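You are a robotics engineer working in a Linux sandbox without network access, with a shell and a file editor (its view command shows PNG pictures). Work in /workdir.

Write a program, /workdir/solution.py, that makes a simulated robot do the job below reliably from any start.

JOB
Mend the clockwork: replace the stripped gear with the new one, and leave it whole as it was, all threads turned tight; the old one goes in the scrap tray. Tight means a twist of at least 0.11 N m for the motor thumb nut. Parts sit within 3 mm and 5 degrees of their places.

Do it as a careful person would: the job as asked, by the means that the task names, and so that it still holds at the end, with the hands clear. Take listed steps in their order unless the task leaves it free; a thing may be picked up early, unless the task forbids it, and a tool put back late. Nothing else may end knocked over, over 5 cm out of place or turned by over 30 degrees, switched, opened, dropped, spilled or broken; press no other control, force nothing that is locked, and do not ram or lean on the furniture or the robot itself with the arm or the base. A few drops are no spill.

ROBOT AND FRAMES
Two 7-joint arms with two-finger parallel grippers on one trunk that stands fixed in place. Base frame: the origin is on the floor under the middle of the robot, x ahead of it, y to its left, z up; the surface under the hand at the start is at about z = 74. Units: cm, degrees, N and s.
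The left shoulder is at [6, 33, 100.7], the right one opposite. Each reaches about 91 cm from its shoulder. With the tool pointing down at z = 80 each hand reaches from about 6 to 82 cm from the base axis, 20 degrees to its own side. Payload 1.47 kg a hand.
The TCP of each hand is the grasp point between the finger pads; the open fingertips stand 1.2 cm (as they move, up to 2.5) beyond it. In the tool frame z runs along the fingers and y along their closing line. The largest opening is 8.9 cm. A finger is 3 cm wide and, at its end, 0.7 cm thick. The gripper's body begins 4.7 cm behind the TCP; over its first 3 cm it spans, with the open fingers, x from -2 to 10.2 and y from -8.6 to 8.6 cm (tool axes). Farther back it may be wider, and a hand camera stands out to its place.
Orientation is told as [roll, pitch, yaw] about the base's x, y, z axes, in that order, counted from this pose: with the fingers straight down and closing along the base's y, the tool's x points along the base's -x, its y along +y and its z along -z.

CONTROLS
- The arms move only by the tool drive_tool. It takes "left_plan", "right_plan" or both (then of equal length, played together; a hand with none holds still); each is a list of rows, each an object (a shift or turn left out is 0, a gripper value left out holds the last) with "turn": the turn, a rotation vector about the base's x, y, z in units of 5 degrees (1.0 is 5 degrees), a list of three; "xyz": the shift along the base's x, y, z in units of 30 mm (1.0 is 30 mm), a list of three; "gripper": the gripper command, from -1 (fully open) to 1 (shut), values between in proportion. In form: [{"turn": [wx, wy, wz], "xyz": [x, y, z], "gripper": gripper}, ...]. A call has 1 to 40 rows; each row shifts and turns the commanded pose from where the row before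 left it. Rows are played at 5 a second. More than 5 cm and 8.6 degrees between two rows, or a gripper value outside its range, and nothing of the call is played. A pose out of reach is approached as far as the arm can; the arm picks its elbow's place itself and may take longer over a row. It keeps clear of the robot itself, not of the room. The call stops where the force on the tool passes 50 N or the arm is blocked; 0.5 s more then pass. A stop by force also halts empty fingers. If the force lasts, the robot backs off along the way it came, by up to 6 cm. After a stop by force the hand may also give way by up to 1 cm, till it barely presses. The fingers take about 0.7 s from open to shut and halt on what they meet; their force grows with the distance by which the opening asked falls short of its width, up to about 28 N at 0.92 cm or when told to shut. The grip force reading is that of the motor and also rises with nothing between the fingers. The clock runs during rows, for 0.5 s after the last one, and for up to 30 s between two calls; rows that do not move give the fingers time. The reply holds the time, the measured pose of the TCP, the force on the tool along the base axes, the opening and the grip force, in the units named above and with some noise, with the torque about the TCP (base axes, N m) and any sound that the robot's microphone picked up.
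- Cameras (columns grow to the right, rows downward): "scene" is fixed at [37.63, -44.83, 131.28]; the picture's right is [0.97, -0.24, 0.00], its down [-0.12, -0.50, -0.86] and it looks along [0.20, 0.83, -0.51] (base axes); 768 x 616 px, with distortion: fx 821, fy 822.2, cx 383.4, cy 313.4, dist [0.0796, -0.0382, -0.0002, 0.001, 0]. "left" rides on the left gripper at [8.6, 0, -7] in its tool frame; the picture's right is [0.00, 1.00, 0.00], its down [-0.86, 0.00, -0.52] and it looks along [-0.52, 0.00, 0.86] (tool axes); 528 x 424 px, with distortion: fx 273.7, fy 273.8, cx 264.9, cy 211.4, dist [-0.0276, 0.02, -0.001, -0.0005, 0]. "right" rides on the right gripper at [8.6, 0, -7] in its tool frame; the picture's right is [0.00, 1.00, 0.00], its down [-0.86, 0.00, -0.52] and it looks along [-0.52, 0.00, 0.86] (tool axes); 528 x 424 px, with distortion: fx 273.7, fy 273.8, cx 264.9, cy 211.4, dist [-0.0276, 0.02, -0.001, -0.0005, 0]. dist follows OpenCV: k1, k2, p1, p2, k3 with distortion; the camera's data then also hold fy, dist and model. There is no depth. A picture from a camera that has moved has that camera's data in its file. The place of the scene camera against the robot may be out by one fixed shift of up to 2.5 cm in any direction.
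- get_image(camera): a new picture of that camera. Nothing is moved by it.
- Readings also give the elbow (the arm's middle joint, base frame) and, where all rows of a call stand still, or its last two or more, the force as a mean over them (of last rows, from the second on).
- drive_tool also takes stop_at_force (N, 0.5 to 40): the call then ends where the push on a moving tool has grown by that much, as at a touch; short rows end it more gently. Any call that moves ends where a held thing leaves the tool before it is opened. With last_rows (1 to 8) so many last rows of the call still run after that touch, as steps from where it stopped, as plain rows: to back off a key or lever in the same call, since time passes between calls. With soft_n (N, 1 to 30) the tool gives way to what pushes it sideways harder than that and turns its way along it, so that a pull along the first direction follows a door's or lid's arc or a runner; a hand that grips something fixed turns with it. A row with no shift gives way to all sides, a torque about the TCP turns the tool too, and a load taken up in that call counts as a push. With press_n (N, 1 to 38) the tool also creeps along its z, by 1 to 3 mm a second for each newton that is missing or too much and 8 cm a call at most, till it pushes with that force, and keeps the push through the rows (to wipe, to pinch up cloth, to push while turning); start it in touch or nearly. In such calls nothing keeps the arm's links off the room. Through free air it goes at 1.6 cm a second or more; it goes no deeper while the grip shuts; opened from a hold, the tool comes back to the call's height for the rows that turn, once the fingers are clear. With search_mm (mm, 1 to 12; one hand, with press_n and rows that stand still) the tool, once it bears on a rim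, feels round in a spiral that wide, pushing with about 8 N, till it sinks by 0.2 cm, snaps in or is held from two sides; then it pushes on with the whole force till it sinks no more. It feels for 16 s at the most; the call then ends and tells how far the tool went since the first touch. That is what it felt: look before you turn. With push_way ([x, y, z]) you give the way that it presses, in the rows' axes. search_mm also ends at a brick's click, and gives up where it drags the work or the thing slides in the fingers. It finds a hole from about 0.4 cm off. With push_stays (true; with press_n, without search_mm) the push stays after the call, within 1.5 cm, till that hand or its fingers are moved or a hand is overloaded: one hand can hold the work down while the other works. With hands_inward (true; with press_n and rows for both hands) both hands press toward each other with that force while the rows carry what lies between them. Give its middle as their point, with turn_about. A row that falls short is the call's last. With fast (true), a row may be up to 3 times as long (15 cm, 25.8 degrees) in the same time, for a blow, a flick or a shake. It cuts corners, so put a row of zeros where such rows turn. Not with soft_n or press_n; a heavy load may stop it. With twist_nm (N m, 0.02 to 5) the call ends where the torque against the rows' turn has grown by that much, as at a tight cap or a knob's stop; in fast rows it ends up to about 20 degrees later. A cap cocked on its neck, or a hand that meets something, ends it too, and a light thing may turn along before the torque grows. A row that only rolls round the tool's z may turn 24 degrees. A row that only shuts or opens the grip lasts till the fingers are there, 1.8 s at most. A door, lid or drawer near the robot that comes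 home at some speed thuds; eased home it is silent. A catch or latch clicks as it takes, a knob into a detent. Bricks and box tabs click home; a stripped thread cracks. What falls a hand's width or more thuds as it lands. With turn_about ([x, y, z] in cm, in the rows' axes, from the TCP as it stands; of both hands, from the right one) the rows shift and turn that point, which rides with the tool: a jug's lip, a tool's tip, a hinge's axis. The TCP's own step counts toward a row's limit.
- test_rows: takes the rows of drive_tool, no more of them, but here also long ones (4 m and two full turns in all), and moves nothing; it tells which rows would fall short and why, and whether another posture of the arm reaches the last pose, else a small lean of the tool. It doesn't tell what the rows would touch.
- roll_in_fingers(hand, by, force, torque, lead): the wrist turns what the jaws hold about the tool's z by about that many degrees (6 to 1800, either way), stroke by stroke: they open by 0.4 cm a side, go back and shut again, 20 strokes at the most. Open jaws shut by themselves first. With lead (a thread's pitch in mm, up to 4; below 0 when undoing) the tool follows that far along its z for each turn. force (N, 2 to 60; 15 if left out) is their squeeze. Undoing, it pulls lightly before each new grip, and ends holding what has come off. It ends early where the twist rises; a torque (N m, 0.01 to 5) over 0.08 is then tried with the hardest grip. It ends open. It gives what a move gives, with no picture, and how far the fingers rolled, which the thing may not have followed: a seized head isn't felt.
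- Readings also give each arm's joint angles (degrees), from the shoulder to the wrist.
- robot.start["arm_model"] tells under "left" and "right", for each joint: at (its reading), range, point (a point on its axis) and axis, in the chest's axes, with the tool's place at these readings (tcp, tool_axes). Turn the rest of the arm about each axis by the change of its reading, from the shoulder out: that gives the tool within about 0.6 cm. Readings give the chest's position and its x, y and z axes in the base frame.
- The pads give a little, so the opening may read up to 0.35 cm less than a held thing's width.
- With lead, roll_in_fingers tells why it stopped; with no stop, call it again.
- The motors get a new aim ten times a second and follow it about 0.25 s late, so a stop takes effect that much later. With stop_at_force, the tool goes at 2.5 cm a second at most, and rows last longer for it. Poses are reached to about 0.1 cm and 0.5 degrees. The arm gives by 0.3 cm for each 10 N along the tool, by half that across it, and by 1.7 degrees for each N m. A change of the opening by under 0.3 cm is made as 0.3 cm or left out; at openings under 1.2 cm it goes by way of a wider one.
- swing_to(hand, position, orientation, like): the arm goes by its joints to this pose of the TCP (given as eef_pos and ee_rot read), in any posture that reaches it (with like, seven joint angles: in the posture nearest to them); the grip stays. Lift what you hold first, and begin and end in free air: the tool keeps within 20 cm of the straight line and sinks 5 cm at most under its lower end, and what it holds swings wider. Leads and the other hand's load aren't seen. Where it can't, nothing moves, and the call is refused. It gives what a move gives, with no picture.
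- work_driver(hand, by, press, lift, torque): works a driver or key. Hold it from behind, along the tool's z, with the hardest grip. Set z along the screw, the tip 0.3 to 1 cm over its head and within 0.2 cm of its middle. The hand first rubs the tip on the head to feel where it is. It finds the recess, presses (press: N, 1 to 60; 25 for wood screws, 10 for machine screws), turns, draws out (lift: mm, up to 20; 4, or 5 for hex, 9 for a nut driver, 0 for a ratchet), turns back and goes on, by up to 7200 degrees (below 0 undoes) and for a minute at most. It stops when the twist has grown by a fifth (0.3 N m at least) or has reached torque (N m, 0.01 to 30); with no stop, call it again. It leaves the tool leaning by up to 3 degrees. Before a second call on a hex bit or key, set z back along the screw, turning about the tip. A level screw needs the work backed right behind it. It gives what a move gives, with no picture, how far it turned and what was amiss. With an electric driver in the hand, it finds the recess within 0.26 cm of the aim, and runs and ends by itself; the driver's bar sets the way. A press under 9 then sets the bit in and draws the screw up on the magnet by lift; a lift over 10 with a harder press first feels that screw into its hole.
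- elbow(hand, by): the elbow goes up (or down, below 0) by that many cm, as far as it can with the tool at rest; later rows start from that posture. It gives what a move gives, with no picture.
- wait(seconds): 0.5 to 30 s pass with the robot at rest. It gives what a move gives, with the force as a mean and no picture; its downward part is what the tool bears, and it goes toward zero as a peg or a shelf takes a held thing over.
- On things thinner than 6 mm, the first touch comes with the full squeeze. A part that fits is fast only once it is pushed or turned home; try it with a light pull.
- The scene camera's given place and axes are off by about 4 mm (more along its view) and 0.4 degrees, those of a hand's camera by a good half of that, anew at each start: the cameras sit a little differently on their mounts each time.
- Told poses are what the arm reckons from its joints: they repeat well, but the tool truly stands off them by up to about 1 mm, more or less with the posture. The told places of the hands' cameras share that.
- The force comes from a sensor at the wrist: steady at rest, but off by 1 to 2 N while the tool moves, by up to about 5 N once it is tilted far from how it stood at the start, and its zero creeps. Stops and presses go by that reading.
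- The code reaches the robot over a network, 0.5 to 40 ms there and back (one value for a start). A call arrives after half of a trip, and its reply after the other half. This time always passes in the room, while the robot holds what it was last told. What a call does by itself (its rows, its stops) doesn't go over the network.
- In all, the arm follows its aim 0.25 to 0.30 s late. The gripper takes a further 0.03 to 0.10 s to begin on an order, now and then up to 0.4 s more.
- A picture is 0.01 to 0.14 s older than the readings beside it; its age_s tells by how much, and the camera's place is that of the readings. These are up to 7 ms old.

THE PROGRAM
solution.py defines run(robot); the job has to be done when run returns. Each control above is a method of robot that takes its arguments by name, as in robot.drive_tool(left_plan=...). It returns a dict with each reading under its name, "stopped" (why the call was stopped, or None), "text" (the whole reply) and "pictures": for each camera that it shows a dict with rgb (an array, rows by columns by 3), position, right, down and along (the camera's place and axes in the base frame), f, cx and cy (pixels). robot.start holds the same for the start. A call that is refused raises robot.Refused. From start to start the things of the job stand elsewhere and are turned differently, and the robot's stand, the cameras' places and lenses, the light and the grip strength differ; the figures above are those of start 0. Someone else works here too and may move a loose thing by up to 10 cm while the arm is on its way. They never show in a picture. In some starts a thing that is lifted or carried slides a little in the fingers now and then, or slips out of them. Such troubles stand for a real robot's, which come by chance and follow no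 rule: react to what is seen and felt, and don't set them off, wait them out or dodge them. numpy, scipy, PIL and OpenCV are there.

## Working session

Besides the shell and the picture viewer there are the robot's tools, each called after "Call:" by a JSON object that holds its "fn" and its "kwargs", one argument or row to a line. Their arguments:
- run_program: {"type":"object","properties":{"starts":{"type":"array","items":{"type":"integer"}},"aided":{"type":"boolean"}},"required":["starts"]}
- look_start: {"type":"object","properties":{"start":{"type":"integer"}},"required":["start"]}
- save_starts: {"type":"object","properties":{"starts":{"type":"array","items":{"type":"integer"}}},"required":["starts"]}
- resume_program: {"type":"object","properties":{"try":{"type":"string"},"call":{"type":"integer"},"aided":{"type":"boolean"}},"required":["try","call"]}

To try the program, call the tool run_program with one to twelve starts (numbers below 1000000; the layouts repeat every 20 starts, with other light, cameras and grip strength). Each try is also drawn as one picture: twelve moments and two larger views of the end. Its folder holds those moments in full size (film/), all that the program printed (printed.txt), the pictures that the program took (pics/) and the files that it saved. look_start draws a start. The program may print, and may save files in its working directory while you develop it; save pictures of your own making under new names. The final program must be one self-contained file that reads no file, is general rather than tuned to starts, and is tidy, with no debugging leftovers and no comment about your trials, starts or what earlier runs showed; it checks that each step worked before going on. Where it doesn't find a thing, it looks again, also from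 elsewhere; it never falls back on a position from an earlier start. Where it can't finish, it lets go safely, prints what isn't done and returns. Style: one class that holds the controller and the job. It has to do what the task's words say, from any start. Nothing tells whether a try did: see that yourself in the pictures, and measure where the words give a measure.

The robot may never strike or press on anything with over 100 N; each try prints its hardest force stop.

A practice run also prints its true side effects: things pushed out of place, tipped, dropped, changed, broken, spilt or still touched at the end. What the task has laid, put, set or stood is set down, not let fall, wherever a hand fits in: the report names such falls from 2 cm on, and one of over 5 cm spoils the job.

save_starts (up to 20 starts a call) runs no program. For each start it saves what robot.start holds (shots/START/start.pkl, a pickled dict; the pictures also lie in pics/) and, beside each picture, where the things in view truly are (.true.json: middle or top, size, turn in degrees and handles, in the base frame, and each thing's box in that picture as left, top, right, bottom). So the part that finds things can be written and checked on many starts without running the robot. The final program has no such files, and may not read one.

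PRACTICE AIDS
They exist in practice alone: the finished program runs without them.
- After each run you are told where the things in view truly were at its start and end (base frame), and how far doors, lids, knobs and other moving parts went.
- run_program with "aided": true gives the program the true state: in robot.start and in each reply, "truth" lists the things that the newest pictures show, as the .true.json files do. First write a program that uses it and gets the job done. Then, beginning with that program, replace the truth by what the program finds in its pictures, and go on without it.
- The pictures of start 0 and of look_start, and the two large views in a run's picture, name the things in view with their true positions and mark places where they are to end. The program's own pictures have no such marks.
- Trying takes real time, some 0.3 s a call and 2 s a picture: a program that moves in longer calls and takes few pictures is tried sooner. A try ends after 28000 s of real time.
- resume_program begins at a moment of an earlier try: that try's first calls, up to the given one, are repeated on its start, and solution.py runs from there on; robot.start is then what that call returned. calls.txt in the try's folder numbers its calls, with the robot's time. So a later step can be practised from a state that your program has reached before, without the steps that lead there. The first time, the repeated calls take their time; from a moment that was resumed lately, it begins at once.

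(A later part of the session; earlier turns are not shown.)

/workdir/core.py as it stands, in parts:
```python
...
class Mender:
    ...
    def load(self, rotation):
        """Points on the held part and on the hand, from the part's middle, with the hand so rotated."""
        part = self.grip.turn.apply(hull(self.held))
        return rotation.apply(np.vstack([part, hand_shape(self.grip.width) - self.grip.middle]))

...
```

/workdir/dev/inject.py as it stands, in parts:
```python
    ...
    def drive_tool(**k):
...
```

```bash
cd /workdir && cat dev/inject.py dev/tail.py dev/util.py mk.py; python3 - <<'E'
import pickle
s=pickle.load(open('/workdir/shots/0/start.pkl','rb'))
print(s['arm_model']['left'])
E
```

```text
def MAIN(m, carries=None, count=3):
    """Test harness: opens the jaws at random moments of a carry, as a stand-in for a slip."""
    rng=np.random.default_rng(int(abs(m.robot.start['left_eef_pos'][0]*1000+m.robot.start['left_eef_pos'][1]*77))+SEED)
    todo=set(rng.choice(10,count,replace=False)); real=m.robot.__getattr__('drive_tool')
    st=dict(n=-1,part=None,left=None,seen=[])
    def drive_tool(**k):
        rows=k.get('left_plan'); part=m.held
        if part and rows and any(np.abs(r.get('xyz',[0,0,0])).max()>0.02 for r in rows) and not m.astray and not k.get('stop_at_force') and (part not in NUTS or part not in m.fitted or m.aim[2]>TABLE+9.9):
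            key=(part,NEW_GEAR in m.fitted or part==NEW_GEAR)
            if key not in st['seen']:
                st['seen'].append(key); st['left']=rng.integers(4) if len(st['seen'])-1 in todo else None
            if st['left'] is not None:
                st['left']-=1
                if st['left']<0:
                    st['left']=None; cut=int(rng.integers(1,len(rows)+1))
                    real(left_plan=rows[:cut]); real(left_plan=[jaws(m.grip.width+0.8)]); m.robot.wait(seconds=0.5)
                    o=real(left_plan=[STILL]); o['stopped']='the held thing left the tool'
                    print('INJECT',part.name,'at',(np.array(o['left_eef_pos'])-point(m.motor,TABLE)).round(1),'refit' if key[1] else '')
                    return o
        return real(**k)
    m.robot.drive_tool=drive_tool
    m.run()
SEED=1


import pickle as _pk, traceback as _tb, inspect as _in
class _Proxy:
    def __init__(s, r): s.r = r; s.start = r.start; s.Refused = r.Refused; s.n = 0; s.k = 0; s.f = open('log.txt', 'w', buffering=1); s.m = None
    def who(s): return '/'.join([f.function for f in _in.stack(0)[2:9] if f.function not in ('drive', 'look', 'attempt', 'run', 'call', '<module>')][:3])
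    def __getattr__(s, name):
        def call(**k):
            o = getattr(s.r, name)(**k); s.k += 1
            if name == 'get_image':
                s.n += 1; m = s.m
                d = dict(o, state={a: b for a, b in m.state.items() if a not in ('pictures', 'truth')}, mount=m.mount, motor=m.motor, held=m.held and m.held.name, aim=m.aim.copy(), free=np.packbits(m.free), places={p.name: v for p, v in m.places.items()}, bare=np.packbits(m.bare), fitted=[p.name for p in m.fitted], astray={p.name: v for p, v in m.astray.items()}, grip=m.grip and (m.grip.width, m.grip.middle, m.grip.turn.as_quat()), setbacks=m.setbacks)
                _pk.dump(d, open('%03d_%s.pkl' % (s.n, s.who().replace('/', '-')), 'wb'))
                print('#%d PIC %d %s' % (s.k, s.n, s.who()), file=s.f)
            else:
                print('#%d %s %.1f' % (s.k, s.who(), o['clock']), o['left_eef_pos'], o['left_ee_rot'], 'F', o['left_ft_force'], 'T', o['left_ft_torque'][2], 'g', o['left_finger_gap'], o['left_finger_force'], 'el', round(o['left_elbow'][1]), 'j7', round(o['left_joint angles'][6]), (o['stopped'] or '')[:170], o.get('heard', ''), file=s.f)
            return o
        return call
class _Dev(Mender):
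    def note(s, *w): print('   >', *w, file=s.robot.f)
def run(robot):
    np.set_printoptions(precision=3, suppress=True, linewidth=200)
    p = _Proxy(robot); m = p.m = _Dev(p)
    try: MAIN(m)
    except Exception: _tb.print_exc(file=p.f); print(_tb.format_exc()[-600:])
def MAIN(m): m.run()
NAMES={NUT_A:'thumb nut',NUT_B:'thumb nut',COVER:'cover',GOVERNOR:'governor',NEW_GEAR:'new gear',OLD_GEAR:'stripped'}
def tr(m,part,near):
    ts=[t for t in m.robot.get_image(camera='left')['truth'] if NAMES[part] in t['name'] and 'centre' in t]
    t=min(ts,key=lambda t:np.linalg.norm(np.array(t['centre'][:2])-near[:2])) if ts else None
    m.note('TRUTH',part.name,t and (t['centre'],t['tilt']))
    return t and (t['centre'],t['tilt'])
def nothing(): pass
def settle(m,part,label):
    t0=m.state['clock']; a=tr(m,part,m.position); ok=m.attempt(nothing); b=tr(m,part,m.position)
    print(label,part.name,a,'->',ok,b,'fitted' if part in m.fitted else '',round(m.state['clock']-t0),'s'); m.setbacks=0
    return ok
def drop(m,part,x,y,z,yaw=-90,pitch=0):
    m.setbacks=0
    if not m.held: m.attempt(m.pick_up,part)
    m.travel(np.array([x,y,max(z,TRAVEL)]),yaw); m.lean=pitch*spin(yaw)[:,1]; m.move(m.aim[:3]); m.lift(z,stop_at_force=4)
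    m.held=None; m.lose(part,m.position); m.set_jaws(part.width+SLACK); m.robot.wait(seconds=2); m.lift(TRAVEL+1)
    m.travel(m.aim[:3].copy(),yaw)
    return settle(m,part,'drop %s'%((round(x-m.motor[0],1),round(y-m.motor[1],1),z,yaw,pitch),))
ATTEMPTS=4
import sys,pickle,base64,zlib,numpy as np
# mk.py exp.py state.pkl : solution = core + tail + restore + exp
src=open('core.py').read()+open('dev/tail.py').read()
if len(sys.argv)>2:
    o=pickle.load(open(sys.argv[2],'rb'))
    pk=lambda a: base64.b64encode(zlib.compress(a.tobytes())).decode()
    lst=lambda d:{k:list(map(float,v)) for k,v in d.items()}
    st=int(sys.argv[2].split('start')[1].split('/')[0])
    am=pickle.load(open('shots/%d/start.pkl'%(st%20),'rb'))['arm_model']
    d=dict(mount=list(map(float,o['mount'])),motor=list(map(float,o['motor'])),places=lst(o['places']),free=pk(o['free']),bare=pk(o.get('bare',o['free'])),fitted=o.get('fitted',[]),astray=lst(o.get('astray',{})),model=am)
    src+='''
import base64 as _b, zlib as _z
_S=%r
_P={p.name:p for p in (NUT_A,NUT_B,COVER,GOVERNOR,NEW_GEAR,OLD_GEAR,TRAY)}
def restore(m):
    m.mount=np.array(_S['mount']); m.motor=np.array(_S['motor']); m.places={_P[k]:np.array(v) for k,v in _S['places'].items()}
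    m.astray={_P[k]:np.array(v) for k,v in _S['astray'].items()}; m.fitted={_P[k] for k in _S['fitted']}
    m.free,m.bare=(np.unpackbits(np.frombuffer(_z.decompress(_b.b64decode(_S[k])),np.uint8))[:m.free.size].reshape(m.free.shape)>0 for k in ('free','bare'))
    m.find_edges()
    j7=m.state['left_joint angles'][6]
    m.aim=m.measured_aim(j7-180+bearing(m.position))
    if 'arm_model' not in m.robot.start: print('no arm model'); m.robot.start=dict(m.robot.start,arm_model=_S['model'])
'''%d
if len(sys.argv)>1: src+=open(sys.argv[1]).read()
open('solution.py','w').write(src)
{'at': [-43.52, -35.74, 27.08, 128.34, 15.48, 84.53, 157.44], 'range': [[-175.0, 175.0], [-116.0, 118.0], [-175.0, 175.0], [-3.0, 181.0], [-175.0, 175.0], [-95.0, 178.0], [-175.0, 175.0]], 'point': [[6.0, 33.0, 0.0], [6.0, 33.0, 0.0], [-6.41, 21.22, 23.78], [-2.01, 22.1, 26.51], [30.94, 33.5, 30.67], [30.94, 33.5, 30.67], [37.96, 36.41, 20.97]], 'axis': [[0.0, 0.0, -1.0], [-0.6886, 0.7252, 0.0], [0.4236, 0.4022, -0.8117], [-0.3451, 0.9001, 0.2659], [-0.9197, -0.3808, 0.0957], [-0.3826, 0.9239, 0.0003], [0.0003, -0.0001, 1.0]], 'slides': [False, False, False, False, False, False, False], 'tcp': [37.95, 36.41, 5.99], 'tool_axes': [[-1.0, 0.0012, 0.0003], [0.0012, 1.0, 0.0001], [-0.0003, 0.0001, -1.0]]}
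```

```bash
cd /workdir && d=runs/023_start56; cat $d/printed.txt | cut -c1-220 | head -70; grep -n "SETBACK" $d/log.txt | head -40
```

```text
the governor slipped out of the fingers
INJECT governor at [ 0.  -3.3  7.8] 
the governor slipped out of the fingers
the posture was kept: it found no way there; nothing moved
the posture was kept: it found no way there; nothing moved
the posture was kept: it found no way there; nothing moved
INJECT new gear at [ 4.  13.1  7.6] refit
the new gear slipped out of the fingers
INJECT second thumb nut at [ -7.1 -11.8  12.5] refit
the second thumb nut slipped out of the fingers
the arm fell short of its goal
the arm fell short of its goal
the arm fell short of its goal
the arm fell short of its goal
the second thumb nut slipped out of the fingers
the arm fell short of its goal
the arm fell short of its goal
Not done: tighten the second thumb nut; see the stripped gear in the tray
182:   > SETBACK the governor slipped out of the fingers
208:   > SETBACK the governor slipped out of the fingers
294:   > SETBACK the new gear slipped out of the fingers
476:   > SETBACK the second thumb nut slipped out of the fingers
550:   > SETBACK the arm fell short of its goal
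552:   > SETBACK the arm fell short of its goal
592:   > SETBACK the arm fell short of its goal
629:   > SETBACK the arm fell short of its goal
666:   > SETBACK the second thumb nut slipped out of the fingers
731:   > SETBACK the arm fell short of its goal
767:   > SETBACK the arm fell short of its goal
```

```bash
cd /workdir && d=runs/023_start56; sed -n 470,600p $d/log.txt | sed -e 's/F \[[^]]*\] T [-0-9.]* //' | cut -c1-190
```

```text
#416 drive_tool/move/lift 670.7 [37.37, -2.44, 78.29] [-0.1, -0.1, -89.6] g 1.88 27.6 el 10 j7 98  
#417 drive_tool/move/lift 672.2 [37.31, -2.45, 86.51] [-0.1, -0.1, -89.6] g 1.88 27.9 el 12 j7 103  
#418 drive_tool/move/cross 673.0 [38.13, -0.19, 86.48] [-0.1, -0.1, -89.6] g 1.88 28.4 el 12 j7 100  
#419 drive_tool/move/cross 674.0 [38.21, -0.22, 86.47] [-0.1, 0.0, -89.6] g 2.68 0.1 el 12 j7 100  
#420 drive_tool/move/cross 675.1 [38.2, -0.22, 86.47] [-0.1, -0.1, -89.5] g 2.68 0.1 el 12 j7 100  
#421 drive_tool/move/cross 675.8 [38.2, -0.22, 86.47] [-0.1, -0.1, -89.5] g 2.68 0.0 el 12 j7 100  
   > SETBACK the second thumb nut slipped out of the fingers
#422 drive_tool/move/lift 676.8 [38.21, -0.25, 86.56] [-0.1, -0.1, -89.6] g 2.68 0.0 el 12 j7 100  
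#423 drive_tool/move/cross 677.8 [38.24, 1.8, 86.46] [0.0, -0.1, -90.8] g 8.88 0.1 el 13 j7 97  
#424 PIC 46 circle/locate/recover
#425 drive_tool/move/cross 680.7 [40.16, 0.1, 86.5] [-0.1, 0.0, -170.8] g 8.88 0.1 el 17 j7 28  
#426 PIC 47 circle/locate/recover
#427 drive_tool/move/cross 683.6 [38.86, -2.05, 86.5] [0.0, 0.0, 109.1] g 8.88 0.1 el 20 j7 -40  
#428 PIC 48 circle/locate/recover
#429 drive_tool/move/cross 686.5 [36.44, -1.23, 86.48] [-0.1, 0.0, 29.0] g 8.88 0.0 el 24 j7 -110  
#430 PIC 49 circle/locate/recover
   > scan 0.91 [30.8  -0.62 74.7 ]
#431 drive_tool/move/cross 688.6 [28.91, -1.35, 86.49] [-0.1, 0.3, 21.4] g 8.88 0.0 el 30 j7 -100  
#432 PIC 50 circle/locate/recover
#433 drive_tool/move/cross 691.3 [30.8, -2.41, 86.5] [0.1, 0.2, 89.5] g 8.88 0.0 el 28 j7 -38  
#434 drive_tool/move/cross 692.5 [31.17, -2.66, 86.49] [0.1, 0.2, 101.4] g 8.88 0.1 el 27 j7 -27  
#435 PIC 51 circle/locate/recover
#436 drive_tool/move/cross 695.4 [32.79, -0.59, 86.48] [0.1, 0.3, -178.6] g 8.88 0.0 el 28 j7 51  
#437 drive_tool/move/lift 696.7 [32.8, -0.58, 92.55] [0.1, 0.3, -178.7] g 8.88 0.1 el 34 j7 64  
#438 swing/tuck_elbow/travel 698.4 [32.82, -0.65, 92.55] [-0.1, 0.0, -178.7] g 8.88 0.1 el 22 j7 28  
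#439 drive_tool/move/tuck_elbow 699.8 [32.8, -0.5, 86.43] [-0.1, -0.1, -178.7] g 8.88 0.0 el 20 j7 28  
#440 PIC 52 circle/locate/recover
#441 drive_tool/move/cross 702.9 [31.11, 1.35, 86.42] [-0.1, 0.0, -98.4] g 8.88 0.2 el 16 j7 95  
#442 PIC 53 circle/locate/recover
   > scan 0.91 [30.8  -0.82 74.7 ]
   > fits [(4549, 179), (4541, 179), (4537, 179), (4536, 179), (4535, 179), (4530, 179), (4523, 179), (4370, 0), (4344, 2)]
   > outline 0.81 [30.746 -0.693 74.487] [ 0.012  0.001 -1.   ]
   > plan 2.66 (np.float64(-175.26762009328513), array([ 0.055, -0.663,  0.   ])) [0.7  0.   0.35] 70 [-0.94   0.    -0.342]
#443 drive_tool/move/cross 711.6 [31.43, -0.68, 86.47] [0.1, -0.1, -175.3] g 3.08 0.0 el 21 j7 31  
#444 drive_tool/move/cross 712.6 [31.44, -0.68, 86.48] [0.1, 0.7, -175.2] g 3.08 0.1 el 21 j7 31  
#445 drive_tool/move/lower 718.5 [31.45, -0.67, 76.49] [0.0, 0.7, -175.2] g 3.08 0.1 el 15 j7 23 stopped in row 26 (left hand): the force on the tool changed by as much as was asked; the com
#446 drive_tool/set_jaws/close_on 719.5 [31.45, -0.66, 76.53] [0.0, 0.7, -175.2] g 1.88 27.8 el 15 j7 23  
#447 drive_tool/move/lift 720.5 [31.43, -0.63, 76.73] [0.0, 0.7, -175.2] g 1.88 27.9 el 15 j7 23  
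#448 drive_tool/move/lift 721.7 [31.43, -0.66, 77.29] [0.1, 0.7, -175.2] g 1.88 27.8 el 16 j7 24  
#449 drive_tool/move/lift 724.1 [31.5, -0.62, 79.62] [0.1, 0.7, -175.2] g 1.88 27.6 el 17 j7 26  
#450 drive_tool/move/lift 725.6 [31.45, -0.61, 86.52] [0.0, 0.7, -175.2] g 1.88 28.2 el 21 j7 32  
#451 drive_tool/move/cross 728.2 [40.31, -0.2, 86.51] [0.1, 0.1, -105.5] g 1.88 28.2 el 12 j7 84  
#452 drive_tool/move/cross 729.4 [42.32, -0.08, 86.51] [0.1, 0.2, -90.0] g 1.88 28.0 el 11 j7 97  
#453 drive_tool/move/cross 731.6 [42.29, -0.12, 86.46] [-0.1, 51.1, -89.8] g 1.88 27.7 el 4 j7 115  
#454 drive_tool/move/cross 733.2 [42.31, -0.07, 86.5] [-0.7, 70.1, -90.5] g 1.88 27.9 el 4 j7 112  
#455 drive_tool/move/set_down 734.2 [42.31, -0.07, 86.52] [-0.7, 70.1, -90.5] g 1.88 27.8 el 4 j7 112  
#456 drive_tool/move/set_down 735.6 [42.33, -0.07, 79.08] [-0.7, 70.0, -90.5] g 1.88 27.3 el 4 j7 118  
#457 drive_tool/move/lower 739.4 [42.32, -0.12, 76.43] [-0.7, 70.1, -90.5] g 1.88 27.5 el 5 j7 121 stopped in row 16 (left hand): the force on the tool changed by as much as was asked; the c
#458 drive_tool/move/lower 740.6 [42.32, -0.12, 76.43] [-0.4, 70.2, -90.2] g 1.88 27.6 el 5 j7 121 stopped in row 3 (left hand): the force on the tool changed by as much as was asked; the co
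   > set down -0.02
#459 drive_tool/set_jaws/let_go 741.5 [42.32, -0.16, 76.39] [0.3, 70.0, -89.7] g 3.08 0.0 el 5 j7 121  
#460 drive_tool/move/lift 742.7 [42.36, -0.02, 78.49] [0.5, 69.5, -89.9] g 3.08 0.0 el 4 j7 118  
#461 drive_tool/move/lift 744.3 [42.33, -0.07, 86.5] [0.4, 69.5, -90.1] g 3.08 0.0 el 4 j7 111  
#462 drive_tool/move/cross 746.9 [42.15, 3.18, 86.47] [1.2, 7.7, -85.9] g 8.84 0.0 el 7 j7 96  
#463 drive_tool/move/cross 748.1 [42.11, 3.55, 86.46] [0.4, -0.1, -85.8] g 8.84 0.1 el 9 j7 92  
#464 travel/circle/locate 749.0 [42.11, 3.54, 86.46] [0.4, -0.1, -85.8] g 8.84 0.0 el 9 j7 92  
#465 PIC 54 circle/locate/recover
#466 drive_tool/move/cross 751.9 [44.27, 2.0, 86.48] [0.2, -0.4, -165.7] g 8.84 0.0 el 12 j7 20  
#467 travel/circle/locate 752.8 [44.26, 2.02, 86.47] [0.2, -0.4, -165.6] g 8.84 0.0 el 14 j7 24  
#468 PIC 55 circle/locate/recover
#469 drive_tool/move/cross 755.7 [43.16, -0.27, 86.55] [0.5, -0.1, 114.2] g 8.84 0.2 el 18 j7 -44  
#470 PIC 56 circle/locate/recover
#471 drive_tool/move/cross 758.6 [40.62, 0.42, 86.5] [0.2, -0.3, 34.2] g 8.84 0.0 el 22 j7 -113  
#472 PIC 57 circle/locate/recover
   > scan 0.93 [42.311  1.208 74.7  ]
   > fits [(4370, 94), (4356, 94), (4350, 92), (4349, 94), (4347, 94), (4342, 93), (4337, 92), (4333, 93), (4317, 93)]
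   > outline 0.89 [42.268  1.124 74.885] [ 0.032  0.997 -0.067]
   > plan 1.25 (np.float64(-91.86577653229506), array([ 1.159, -0.038,  0.   ])) [0.5  0.   0.45] 45 [-0.766 -0.     0.643]
#473 drive_tool/move/cross 765.7 [41.58, 1.06, 86.46] [0.3, -0.2, 160.4] g 3.12 0.0 el 18 j7 -1  
#474 drive_tool/move/cross 769.3 [42.32, 1.64, 86.46] [0.4, -0.1, -91.6] g 3.12 0.0 el 11 j7 93  
#475 drive_tool/move/cross 770.3 [42.33, 1.61, 86.47] [0.2, 0.9, -91.7] g 3.12 0.1 el 11 j7 93  
#476 drive_tool/move/lower 776.1 [42.28, 1.64, 77.01] [0.2, 0.9, -91.7] g 3.12 0.1 el 8 j7 89  
#477 drive_tool/set_jaws/close_on 777.0 [42.28, 1.64, 77.02] [0.2, 0.9, -91.7] g 1.84 27.8 el 8 j7 89  
#478 drive_tool/move/lift 778.0 [42.26, 1.66, 77.25] [0.2, 0.9, -91.7] g 1.84 27.8 el 8 j7 89  
#479 drive_tool/move/lift 779.2 [42.27, 1.65, 77.79] [0.2, 0.9, -91.7] g 1.84 28.2 el 8 j7 89  
#480 drive_tool/move/lift 781.6 [42.27, 1.66, 79.96] [0.2, 0.9, -91.7] g 1.84 27.4 el 9 j7 90  
#481 drive_tool/move/lift 783.2 [42.29, 1.66, 86.57] [0.2, 0.9, -91.7] g 1.84 28.0 el 11 j7 94  
#482 drive_tool/move/cross 784.6 [37.33, -3.53, 86.47] [0.5, -0.3, -89.7] g 1.84 28.3 el 12 j7 103  
#483 drive_tool/move/cross 787.9 [37.34, -3.51, 86.59] [0.5, 41.1, -89.6] g 1.84 27.8 el 13 j7 150  
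#484 drive_tool/move/set_down 788.9 [37.33, -3.49, 86.57] [0.5, 41.0, -89.6] g 1.84 28.1 el 13 j7 150  
   > SETBACK the arm fell short of its goal
#485 drive_tool/move/back_off 789.6 [37.33, -3.49, 86.57] [0.5, 41.0, -89.6] g 1.84 28.2 el 13 j7 150  
   > SETBACK the arm fell short of its goal
#486 drive_tool/move/back_off 790.6 [37.33, -3.49, 86.57] [0.5, 41.0, -89.6] g 1.84 27.7 el 13 j7 150  
#487 drive_tool/move/lift 791.6 [37.33, -3.49, 86.57] [0.5, 41.0, -89.6] g 1.84 27.7 el 13 j7 150  
#488 drive_tool/move/cross 793.9 [37.41, -1.87, 86.46] [-0.1, 0.0, -89.7] g 1.84 28.5 el 25 j7 133  
#489 drive_tool/move/set_down 794.9 [37.3, -1.89, 86.45] [-0.1, 0.1, -89.7] g 1.84 27.6 el 25 j7 134  
#490 drive_tool/move/set_down 796.3 [37.29, -1.86, 79.55] [-0.1, 0.1, -89.7] g 1.84 27.4 el 21 j7 128  
#491 drive_tool/move/lower 800.0 [37.32, -1.95, 77.01] [-0.1, 0.1, -89.7] g 1.84 27.9 el 19 j7 126 stopped in row 16 (left hand): the force on the tool changed by as much as was asked; the c
#492 drive_tool/move/lower 801.1 [37.33, -1.93, 77.01] [-0.1, 0.1, -89.7] g 1.84 28.0 el 19 j7 125 stopped in row 3 (left hand): the force on the tool changed by as much as was asked; the co
   > set down 0.03
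#493 drive_tool/set_jaws/let_go 802.0 [37.33, -1.93, 77.01] [-0.1, 0.1, -89.7] g 3.04 0.1 el 19 j7 125  
#494 drive_tool/move/lift 803.2 [37.29, -1.88, 79.02] [-0.1, -0.3, -89.7] g 3.04 0.1 el 20 j7 126  
#495 drive_tool/move/lift 804.6 [37.31, -1.87, 86.57] [0.0, -0.3, -89.7] g 3.04 0.0 el 25 j7 132  
#496 drive_tool/move/cross 805.6 [37.42, -0.4, 86.51] [0.4, -0.2, -93.6] g 8.88 0.0 el 26 j7 129  
#497 drive_tool/move/lift 807.0 [37.43, -0.44, 92.53] [0.5, -0.2, -93.5] g 8.88 0.0 el 29 j7 133  
#498 swing/tuck_elbow/travel 812.5 [37.37, -0.44, 92.45] [0.2, 0.0, -93.6] g 8.88 0.0 el 18 j7 106  
#499 drive_tool/move/tuck_elbow 813.9 [37.49, -0.42, 86.54] [-0.1, 0.2, -93.7] g 8.88 0.0 el 16 j7 104  
#500 PIC 58 circle/locate/recover
#501 drive_tool/move/cross 816.8 [39.42, -2.24, 86.57] [-0.1, 0.0, -173.4] g 8.88 0.0 el 19 j7 35  
#502 PIC 59 circle/locate/recover
#503 drive_tool/move/cross 819.7 [37.91, -4.33, 86.55] [-0.2, -0.2, 106.5] g 8.88 0.1 el 21 j7 -35  
#504 PIC 60 circle/locate/recover
#505 drive_tool/move/cross 822.6 [35.54, -3.31, 86.52] [-0.2, 0.1, 26.6] g 8.88 0.0 el 24 j7 -108  
#506 PIC 61 circle/locate/recover
   > scan 0.88 [37.329 -2.627 74.7  ]
   > fits [(3936, 91), (3935, 91), (3926, 90), (3924, 92), (3923, 91), (3919, 91), (3915, 93), (3863, 94), (3638, 92)]
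   > outline 0.87 [37.325 -2.533 74.859] [-0.035  0.999 -0.013]
   > plan 0.77 (np.float64(-88.01536621197556), array([-0.746, -0.026, -0.   ])) [0.9  0.   0.65] 70 [-0.342 -0.     0.94 ]
#507 drive_tool/move/cross 829.7 [36.28, -2.56, 86.56] [-0.1, 0.1, 139.0] g 3.08 0.0 el 24 j7 0  
#508 drive_tool/move/cross 833.5 [37.15, -1.62, 86.53] [-0.1, -0.1, -102.1] g 3.08 0.1 el 19 j7 105  
#509 drive_tool/move/cross 834.7 [37.3, -1.58, 86.55] [0.0, -0.1, -87.9] g 3.08 0.0 el 18 j7 116  
#510 drive_tool/move/cross 835.7 [37.29, -1.56, 86.54] [0.0, -0.6, -87.9] g 3.08 0.1 el 19 j7 116  
#511 drive_tool/move/lower 841.5 [37.24, -1.56, 76.55] [0.0, -0.6, -87.9] g 3.08 0.0 el 13 j7 107  
#512 drive_tool/set_jaws/close_on 842.4 [37.24, -1.56, 76.55] [0.0, -0.6, -87.9] g 1.84 27.8 el 13 j7 107  
#513 drive_tool/move/lift 843.4 [37.22, -1.54, 76.84] [0.0, -0.6, -87.9] g 1.84 27.5 el 14 j7 107  
#514 drive_tool/move/lift 844.6 [37.25, -1.55, 77.28] [0.0, -0.6, -87.9] g 1.84 27.8 el 14 j7 108  
#515 drive_tool/move/lift 847.0 [37.26, -1.57, 79.6] [0.0, -0.6, -87.9] g 1.84 27.9 el 15 j7 110  
#516 drive_tool/move/lift 848.5 [37.29, -1.52, 86.47] [-0.4, -0.8, -88.0] g 1.84 28.0 el 19 j7 116  
#517 drive_tool/move/cross 849.6 [36.38, -2.84, 86.42] [-0.2, 0.0, -89.8] g 1.84 27.9 el 18 j7 117  
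#518 drive_tool/move/cross 851.4 [36.33, -2.75, 86.42] [-0.3, 38.7, -89.9] g 1.84 27.5 el 8 j7 127  
#519 drive_tool/move/cross 852.2 [36.36, -2.79, 86.44] [-0.3, 39.2, -89.9] g 1.84 27.6 el 8 j7 127  
   > SETBACK the arm fell short of its goal
#520 drive_tool/move/back_off 853.2 [36.33, -2.79, 86.44] [0.3, 38.7, -89.5] g 1.84 28.2 el 8 j7 128  
#521 drive_tool/move/lift 854.2 [36.44, -2.77, 86.57] [0.4, 38.7, -89.5] g 1.84 27.9 el 8 j7 128  
#522 drive_tool/move/cross 856.3 [37.43, -1.55, 86.55] [0.2, 0.0, -89.7] g 1.84 27.6 el 18 j7 115  
#523 drive_tool/move/set_down 857.3 [37.41, -1.55, 86.53] [0.2, 0.1, -89.7] g 1.84 28.1 el 18 j7 115  
#524 drive_tool/move/set_down 858.6 [37.4, -1.53, 79.29] [0.2, 0.0, -89.7] g 1.84 28.2 el 15 j7 109  
#525 drive_tool/move/lower 862.6 [37.35, -1.57, 76.55] [0.2, 0.0, -89.7] g 1.84 27.6 el 13 j7 107 stopped in row 17 (left hand): the force on the tool changed by as much as was asked; the co
#526 drive_tool/move/lower 863.7 [37.35, -1.56, 76.55] [0.2, 0.1, -89.7] g 1.84 27.7 el 13 j7 107 stopped in row 3 (left hand): the force on the tool changed by as much as was asked; the com
   > set down -0.19
```

```bash
cd /workdir && cat > dev/x.py <<'E'
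def MAIN(m):
    r=m.robot.r
    rows=[{'turn':[1.5,0,0]}]*4
    print(r.test_rows(left_plan=rows)['text'])
    print(m.state['right_eef_pos'], m.state['right_elbow'], m.state['left_joint angles'])
    for goal in ([22,-42,108],[26,-46,106]):
        way=np.array(goal)-m.state['right_eef_pos']; n=int(np.linalg.norm(way)/4.5)+1
        m.state=r.drive_tool(right_plan=[{'xyz':list(way/n/3)}]*n)
        print(m.state['right_eef_pos'], m.state['right_elbow'], m.state['right_joint angles'], m.state['stopped'])
        print(r.test_rows(left_plan=rows)['text'])
    o=r.get_image(camera='right')
    o=r.drive_tool(left_plan=rows); print(o['left_ee_rot'],o['stopped'])
E
python3 mk.py dev/x.py; sed -n 515,522p runs/023_start56/calls.txt | cut -c1-200
```

```text
515 847.0 s drive_tool
516 848.5 s drive_tool
517 849.6 s drive_tool
518 851.4 s drive_tool
519 852.2 s drive_tool
520 853.2 s drive_tool
521 854.2 s drive_tool
522 856.3 s drive_tool
```

View /workdir/start0/pics/000_scene.png

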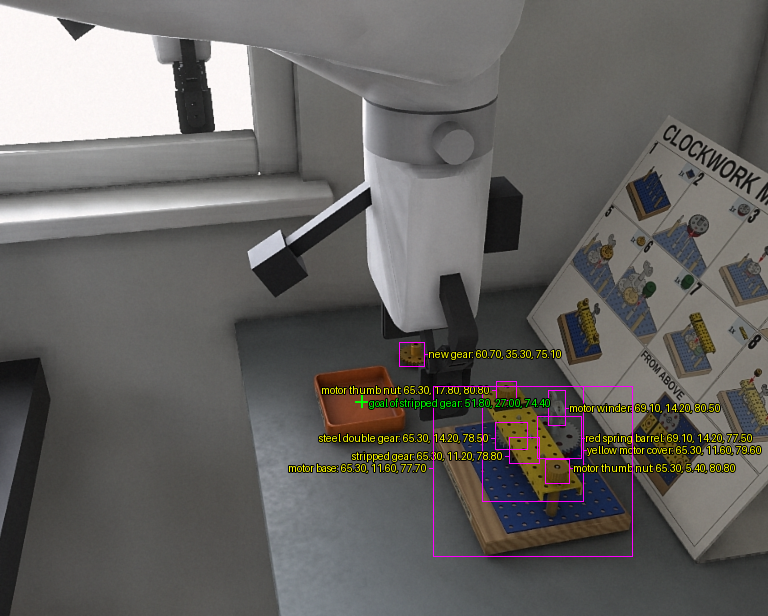

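Call:
{"fn": "resume_program", "kwargs": {
  "try": "023_start56",
  "call": 519,
  "aided": true
}}

```text
start 56: the program ran to its end; ended at 855 s after 7 calls; force stops 0; side effects: none; picture: runs/024_start56/film.png
truly, at the start (base frame, cm): red spring barrel middle [49.1, 14.2, 77.5], turned -90.0 degrees; steel double gear middle [45.3, 14.2, 78.5], turned -90.0 degrees; new gear middle [49.3, 24.8, 75.1], turned -139.0 degrees; green governor middle [45.3, 8.3, 79.0], turned -90.0 degrees; yellow motor cover middle [45.3, 11.6, 79.6], turned -90.0 degrees; motor winder middle [49.1, 14.2, 80.5], turned -90.0 degrees; motor thumb nut middle [45.3, 17.8, 80.8], turned -90.0 degrees; motor thumb nut middle [45.3, 5.4, 80.8], turned -90.0 degrees; stripped gear middle [45.3, 11.2, 78.8], turned -90.0 degrees; scrap tray top [34.6, 28.1, 74.4], turned -80.0 degrees; red wheelset middle [52.3, -15.9, 76.6], turned -90.0 degrees; boiler collar middle [43.3, -14.5, 74.4], turned -90.0 degrees; scrap tray middle [34.6, 28.1, 75.1], turned -80.0 degrees; green boiler middle [35.8, -17.7, 76.3], turned -90.0 degrees; red wheelset middle [52.3, -21.5, 76.6], turned -90.0 degrees; motor base middle [45.3, 11.6, 77.7], turned -90.0 degrees
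truly, at the end (base frame, cm): 
left hand would fall short: row 1, 2, 3, 4 (row 1: the arm would meet the other arm; short by 0.0 cm and 7.0 degrees; another posture of the arm reaches the last pose)
[32.06, -27.97, 105.03] [-8.7, -39.98, 125.61] [103.2, 52.8, -62.0, 89.4, 16.8, 91.6, 127.7]
[21.94, -42.01, 107.95] [-12.99, -52.6, 112.51] [41.0, -75.8, -25.9, 137.9, -27.4, 113.3, -157.5] None
every row is in reach
[26.03, -46.06, 105.98] [-11.3, -53.72, 113.3] [43.6, -73.0, -35.4, 135.9, -35.9, 109.4, -161.7] None
every row is in reach
[0.2, 68.9, -89.2] None
```

```bash
cd /workdir && ls runs/024_start56 runs/024_start56/pics runs/024_start56/film; python3 - <<'E'
import pickle
for i in range(20):
    s=pickle.load(open('/workdir/shots/%d/start.pkl'%i,'rb'))
    print(i,s['left_eef_pos'],s['right_eef_pos'],s['right_ee_rot'],s['right_elbow'],s['right_joint angles'])
E
```

```text
runs/024_start56:
calls.txt
film
film.png
log.txt
pics
printed.txt
solution.py

runs/024_start56/film:
00_0s.png
01_38s.png
02_65s.png
03_107s.png
04_155s.png
05_217s.png
06_269s.png
07_379s.png
08_526s.png
09_690s.png
10_767s.png
11_855s.png

runs/024_start56/pics:
578_right.json
578_right.png
0 [37.94, 36.43, 106.68] [50.51, -1.24, 99.52] [0.0, 0.0, 0.0] [17.3, -27.8, 127.69] [14.5, 15.1, 24.0, 94.7, -6.4, 71.5, -140.2]
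1 [48.16, 38.98, 102.65] [46.31, 0.53, 102.0] [0.0, -0.1, 0.0] [14.01, -27.41, 128.81] [29.0, 9.1, 11.8, 97.3, -2.0, 73.8, -138.8]
2 [32.9, 37.24, 104.75] [46.23, 1.73, 102.19] [0.0, 0.0, 0.1] [14.62, -26.92, 128.5] [29.4, 10.7, 12.6, 95.1, -2.4, 74.6, -137.6]
3 [43.58, 38.81, 105.74] [38.47, -7.25, 106.2] [0.0, 0.1, 0.0] [5.2, -33.99, 130.4] [40.8, -12.6, -2.2, 114.6, -0.5, 78.1, -141.2]
4 [39.32, 50.59, 105.28] [46.36, 1.52, 104.03] [0.2, 0.0, 0.0] [14.39, -26.99, 128.6] [29.6, 10.3, 12.2, 92.6, -2.1, 77.2, -138.0]
5 [41.82, 39.7, 108.84] [45.7, -7.43, 98.3] [0.0, 0.0, 0.0] [10.4, -30.19, 130.0] [28.7, -0.1, 4.1, 114.4, 0.0, 65.7, -147.2]
6 [39.28, 36.19, 109.13] [46.16, -2.74, 105.79] [0.0, 0.0, 0.1] [12.2, -28.69, 129.51] [28.7, 4.6, 8.8, 96.5, -0.7, 78.8, -142.5]
7 [31.47, 33.92, 103.36] [46.24, -0.67, 108.69] [-0.1, 0.0, 0.0] [13.68, -27.9, 128.99] [25.4, 8.1, 14.8, 87.8, -2.1, 84.5, -139.6]
8 [45.7, 35.85, 106.35] [38.3, -8.36, 109.13] [0.0, 0.0, -0.1] [5.1, -35.0, 130.4] [46.7, -14.1, -8.0, 111.1, -2.0, 82.8, -140.8]
9 [35.45, 29.77, 109.09] [46.19, 2.66, 98.99] [0.0, 0.1, -0.1] [14.9, -26.01, 128.19] [34.7, 12.3, 7.6, 97.9, -1.7, 69.9, -137.2]
10 [39.41, 24.23, 108.8] [39.0, -4.11, 108.93] [0.0, 0.0, -0.1] [6.8, -31.9, 130.41] [36.9, -7.7, 4.0, 105.2, 0.5, 82.5, -139.2]
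11 [39.6, 40.06, 108.46] [55.49, 0.16, 99.42] [0.0, 0.0, 0.0] [21.8, -26.11, 125.01] [16.6, 25.8, 22.8, 80.1, -10.0, 76.0, -140.2]
12 [38.95, 38.84, 106.66] [46.28, -0.52, 98.26] [-0.1, 0.0, 0.0] [14.01, -27.68, 128.92] [25.3, 8.8, 14.6, 103.9, -2.4, 67.6, -139.4]
13 [25.57, 38.57, 107.99] [46.28, -0.58, 106.65] [0.0, 0.0, 0.0] [13.5, -27.92, 128.99] [26.1, 7.7, 13.9, 91.5, -1.9, 81.0, -139.8]
14 [44.48, 31.72, 100.63] [46.26, -1.39, 105.62] [0.0, 0.0, 0.1] [13.0, -28.09, 129.2] [28.9, 6.5, 9.9, 94.6, -1.2, 79.0, -141.1]
15 [32.99, 37.35, 107.55] [46.17, 2.52, 102.04] [0.0, 0.0, 0.0] [14.69, -26.3, 128.39] [33.3, 11.5, 9.2, 94.1, -1.9, 74.5, -137.2]
16 [38.05, 39.43, 109.15] [46.29, 1.08, 98.84] [0.0, 0.0, -0.1] [14.51, -27.01, 128.6] [29.4, 10.5, 11.8, 100.7, -2.3, 69.0, -138.0]
17 [39.91, 43.41, 105.87] [46.32, 0.51, 105.23] [0.0, 0.0, -0.1] [13.88, -27.19, 128.8] [31.2, 9.1, 9.3, 92.1, -1.5, 79.0, -139.2]
18 [35.57, 34.84, 109.16] [46.22, 0.6, 106.28] [-0.1, 0.0, 0.1] [13.98, -27.2, 128.8] [30.3, 9.2, 10.7, 90.1, -1.8, 80.9, -138.9]
19 [48.48, 37.34, 103.99] [46.24, -1.57, 104.94] [0.0, 0.0, 0.0] [12.91, -28.2, 129.3] [28.9, 6.2, 9.7, 96.0, -1.1, 77.9, -141.2]
```

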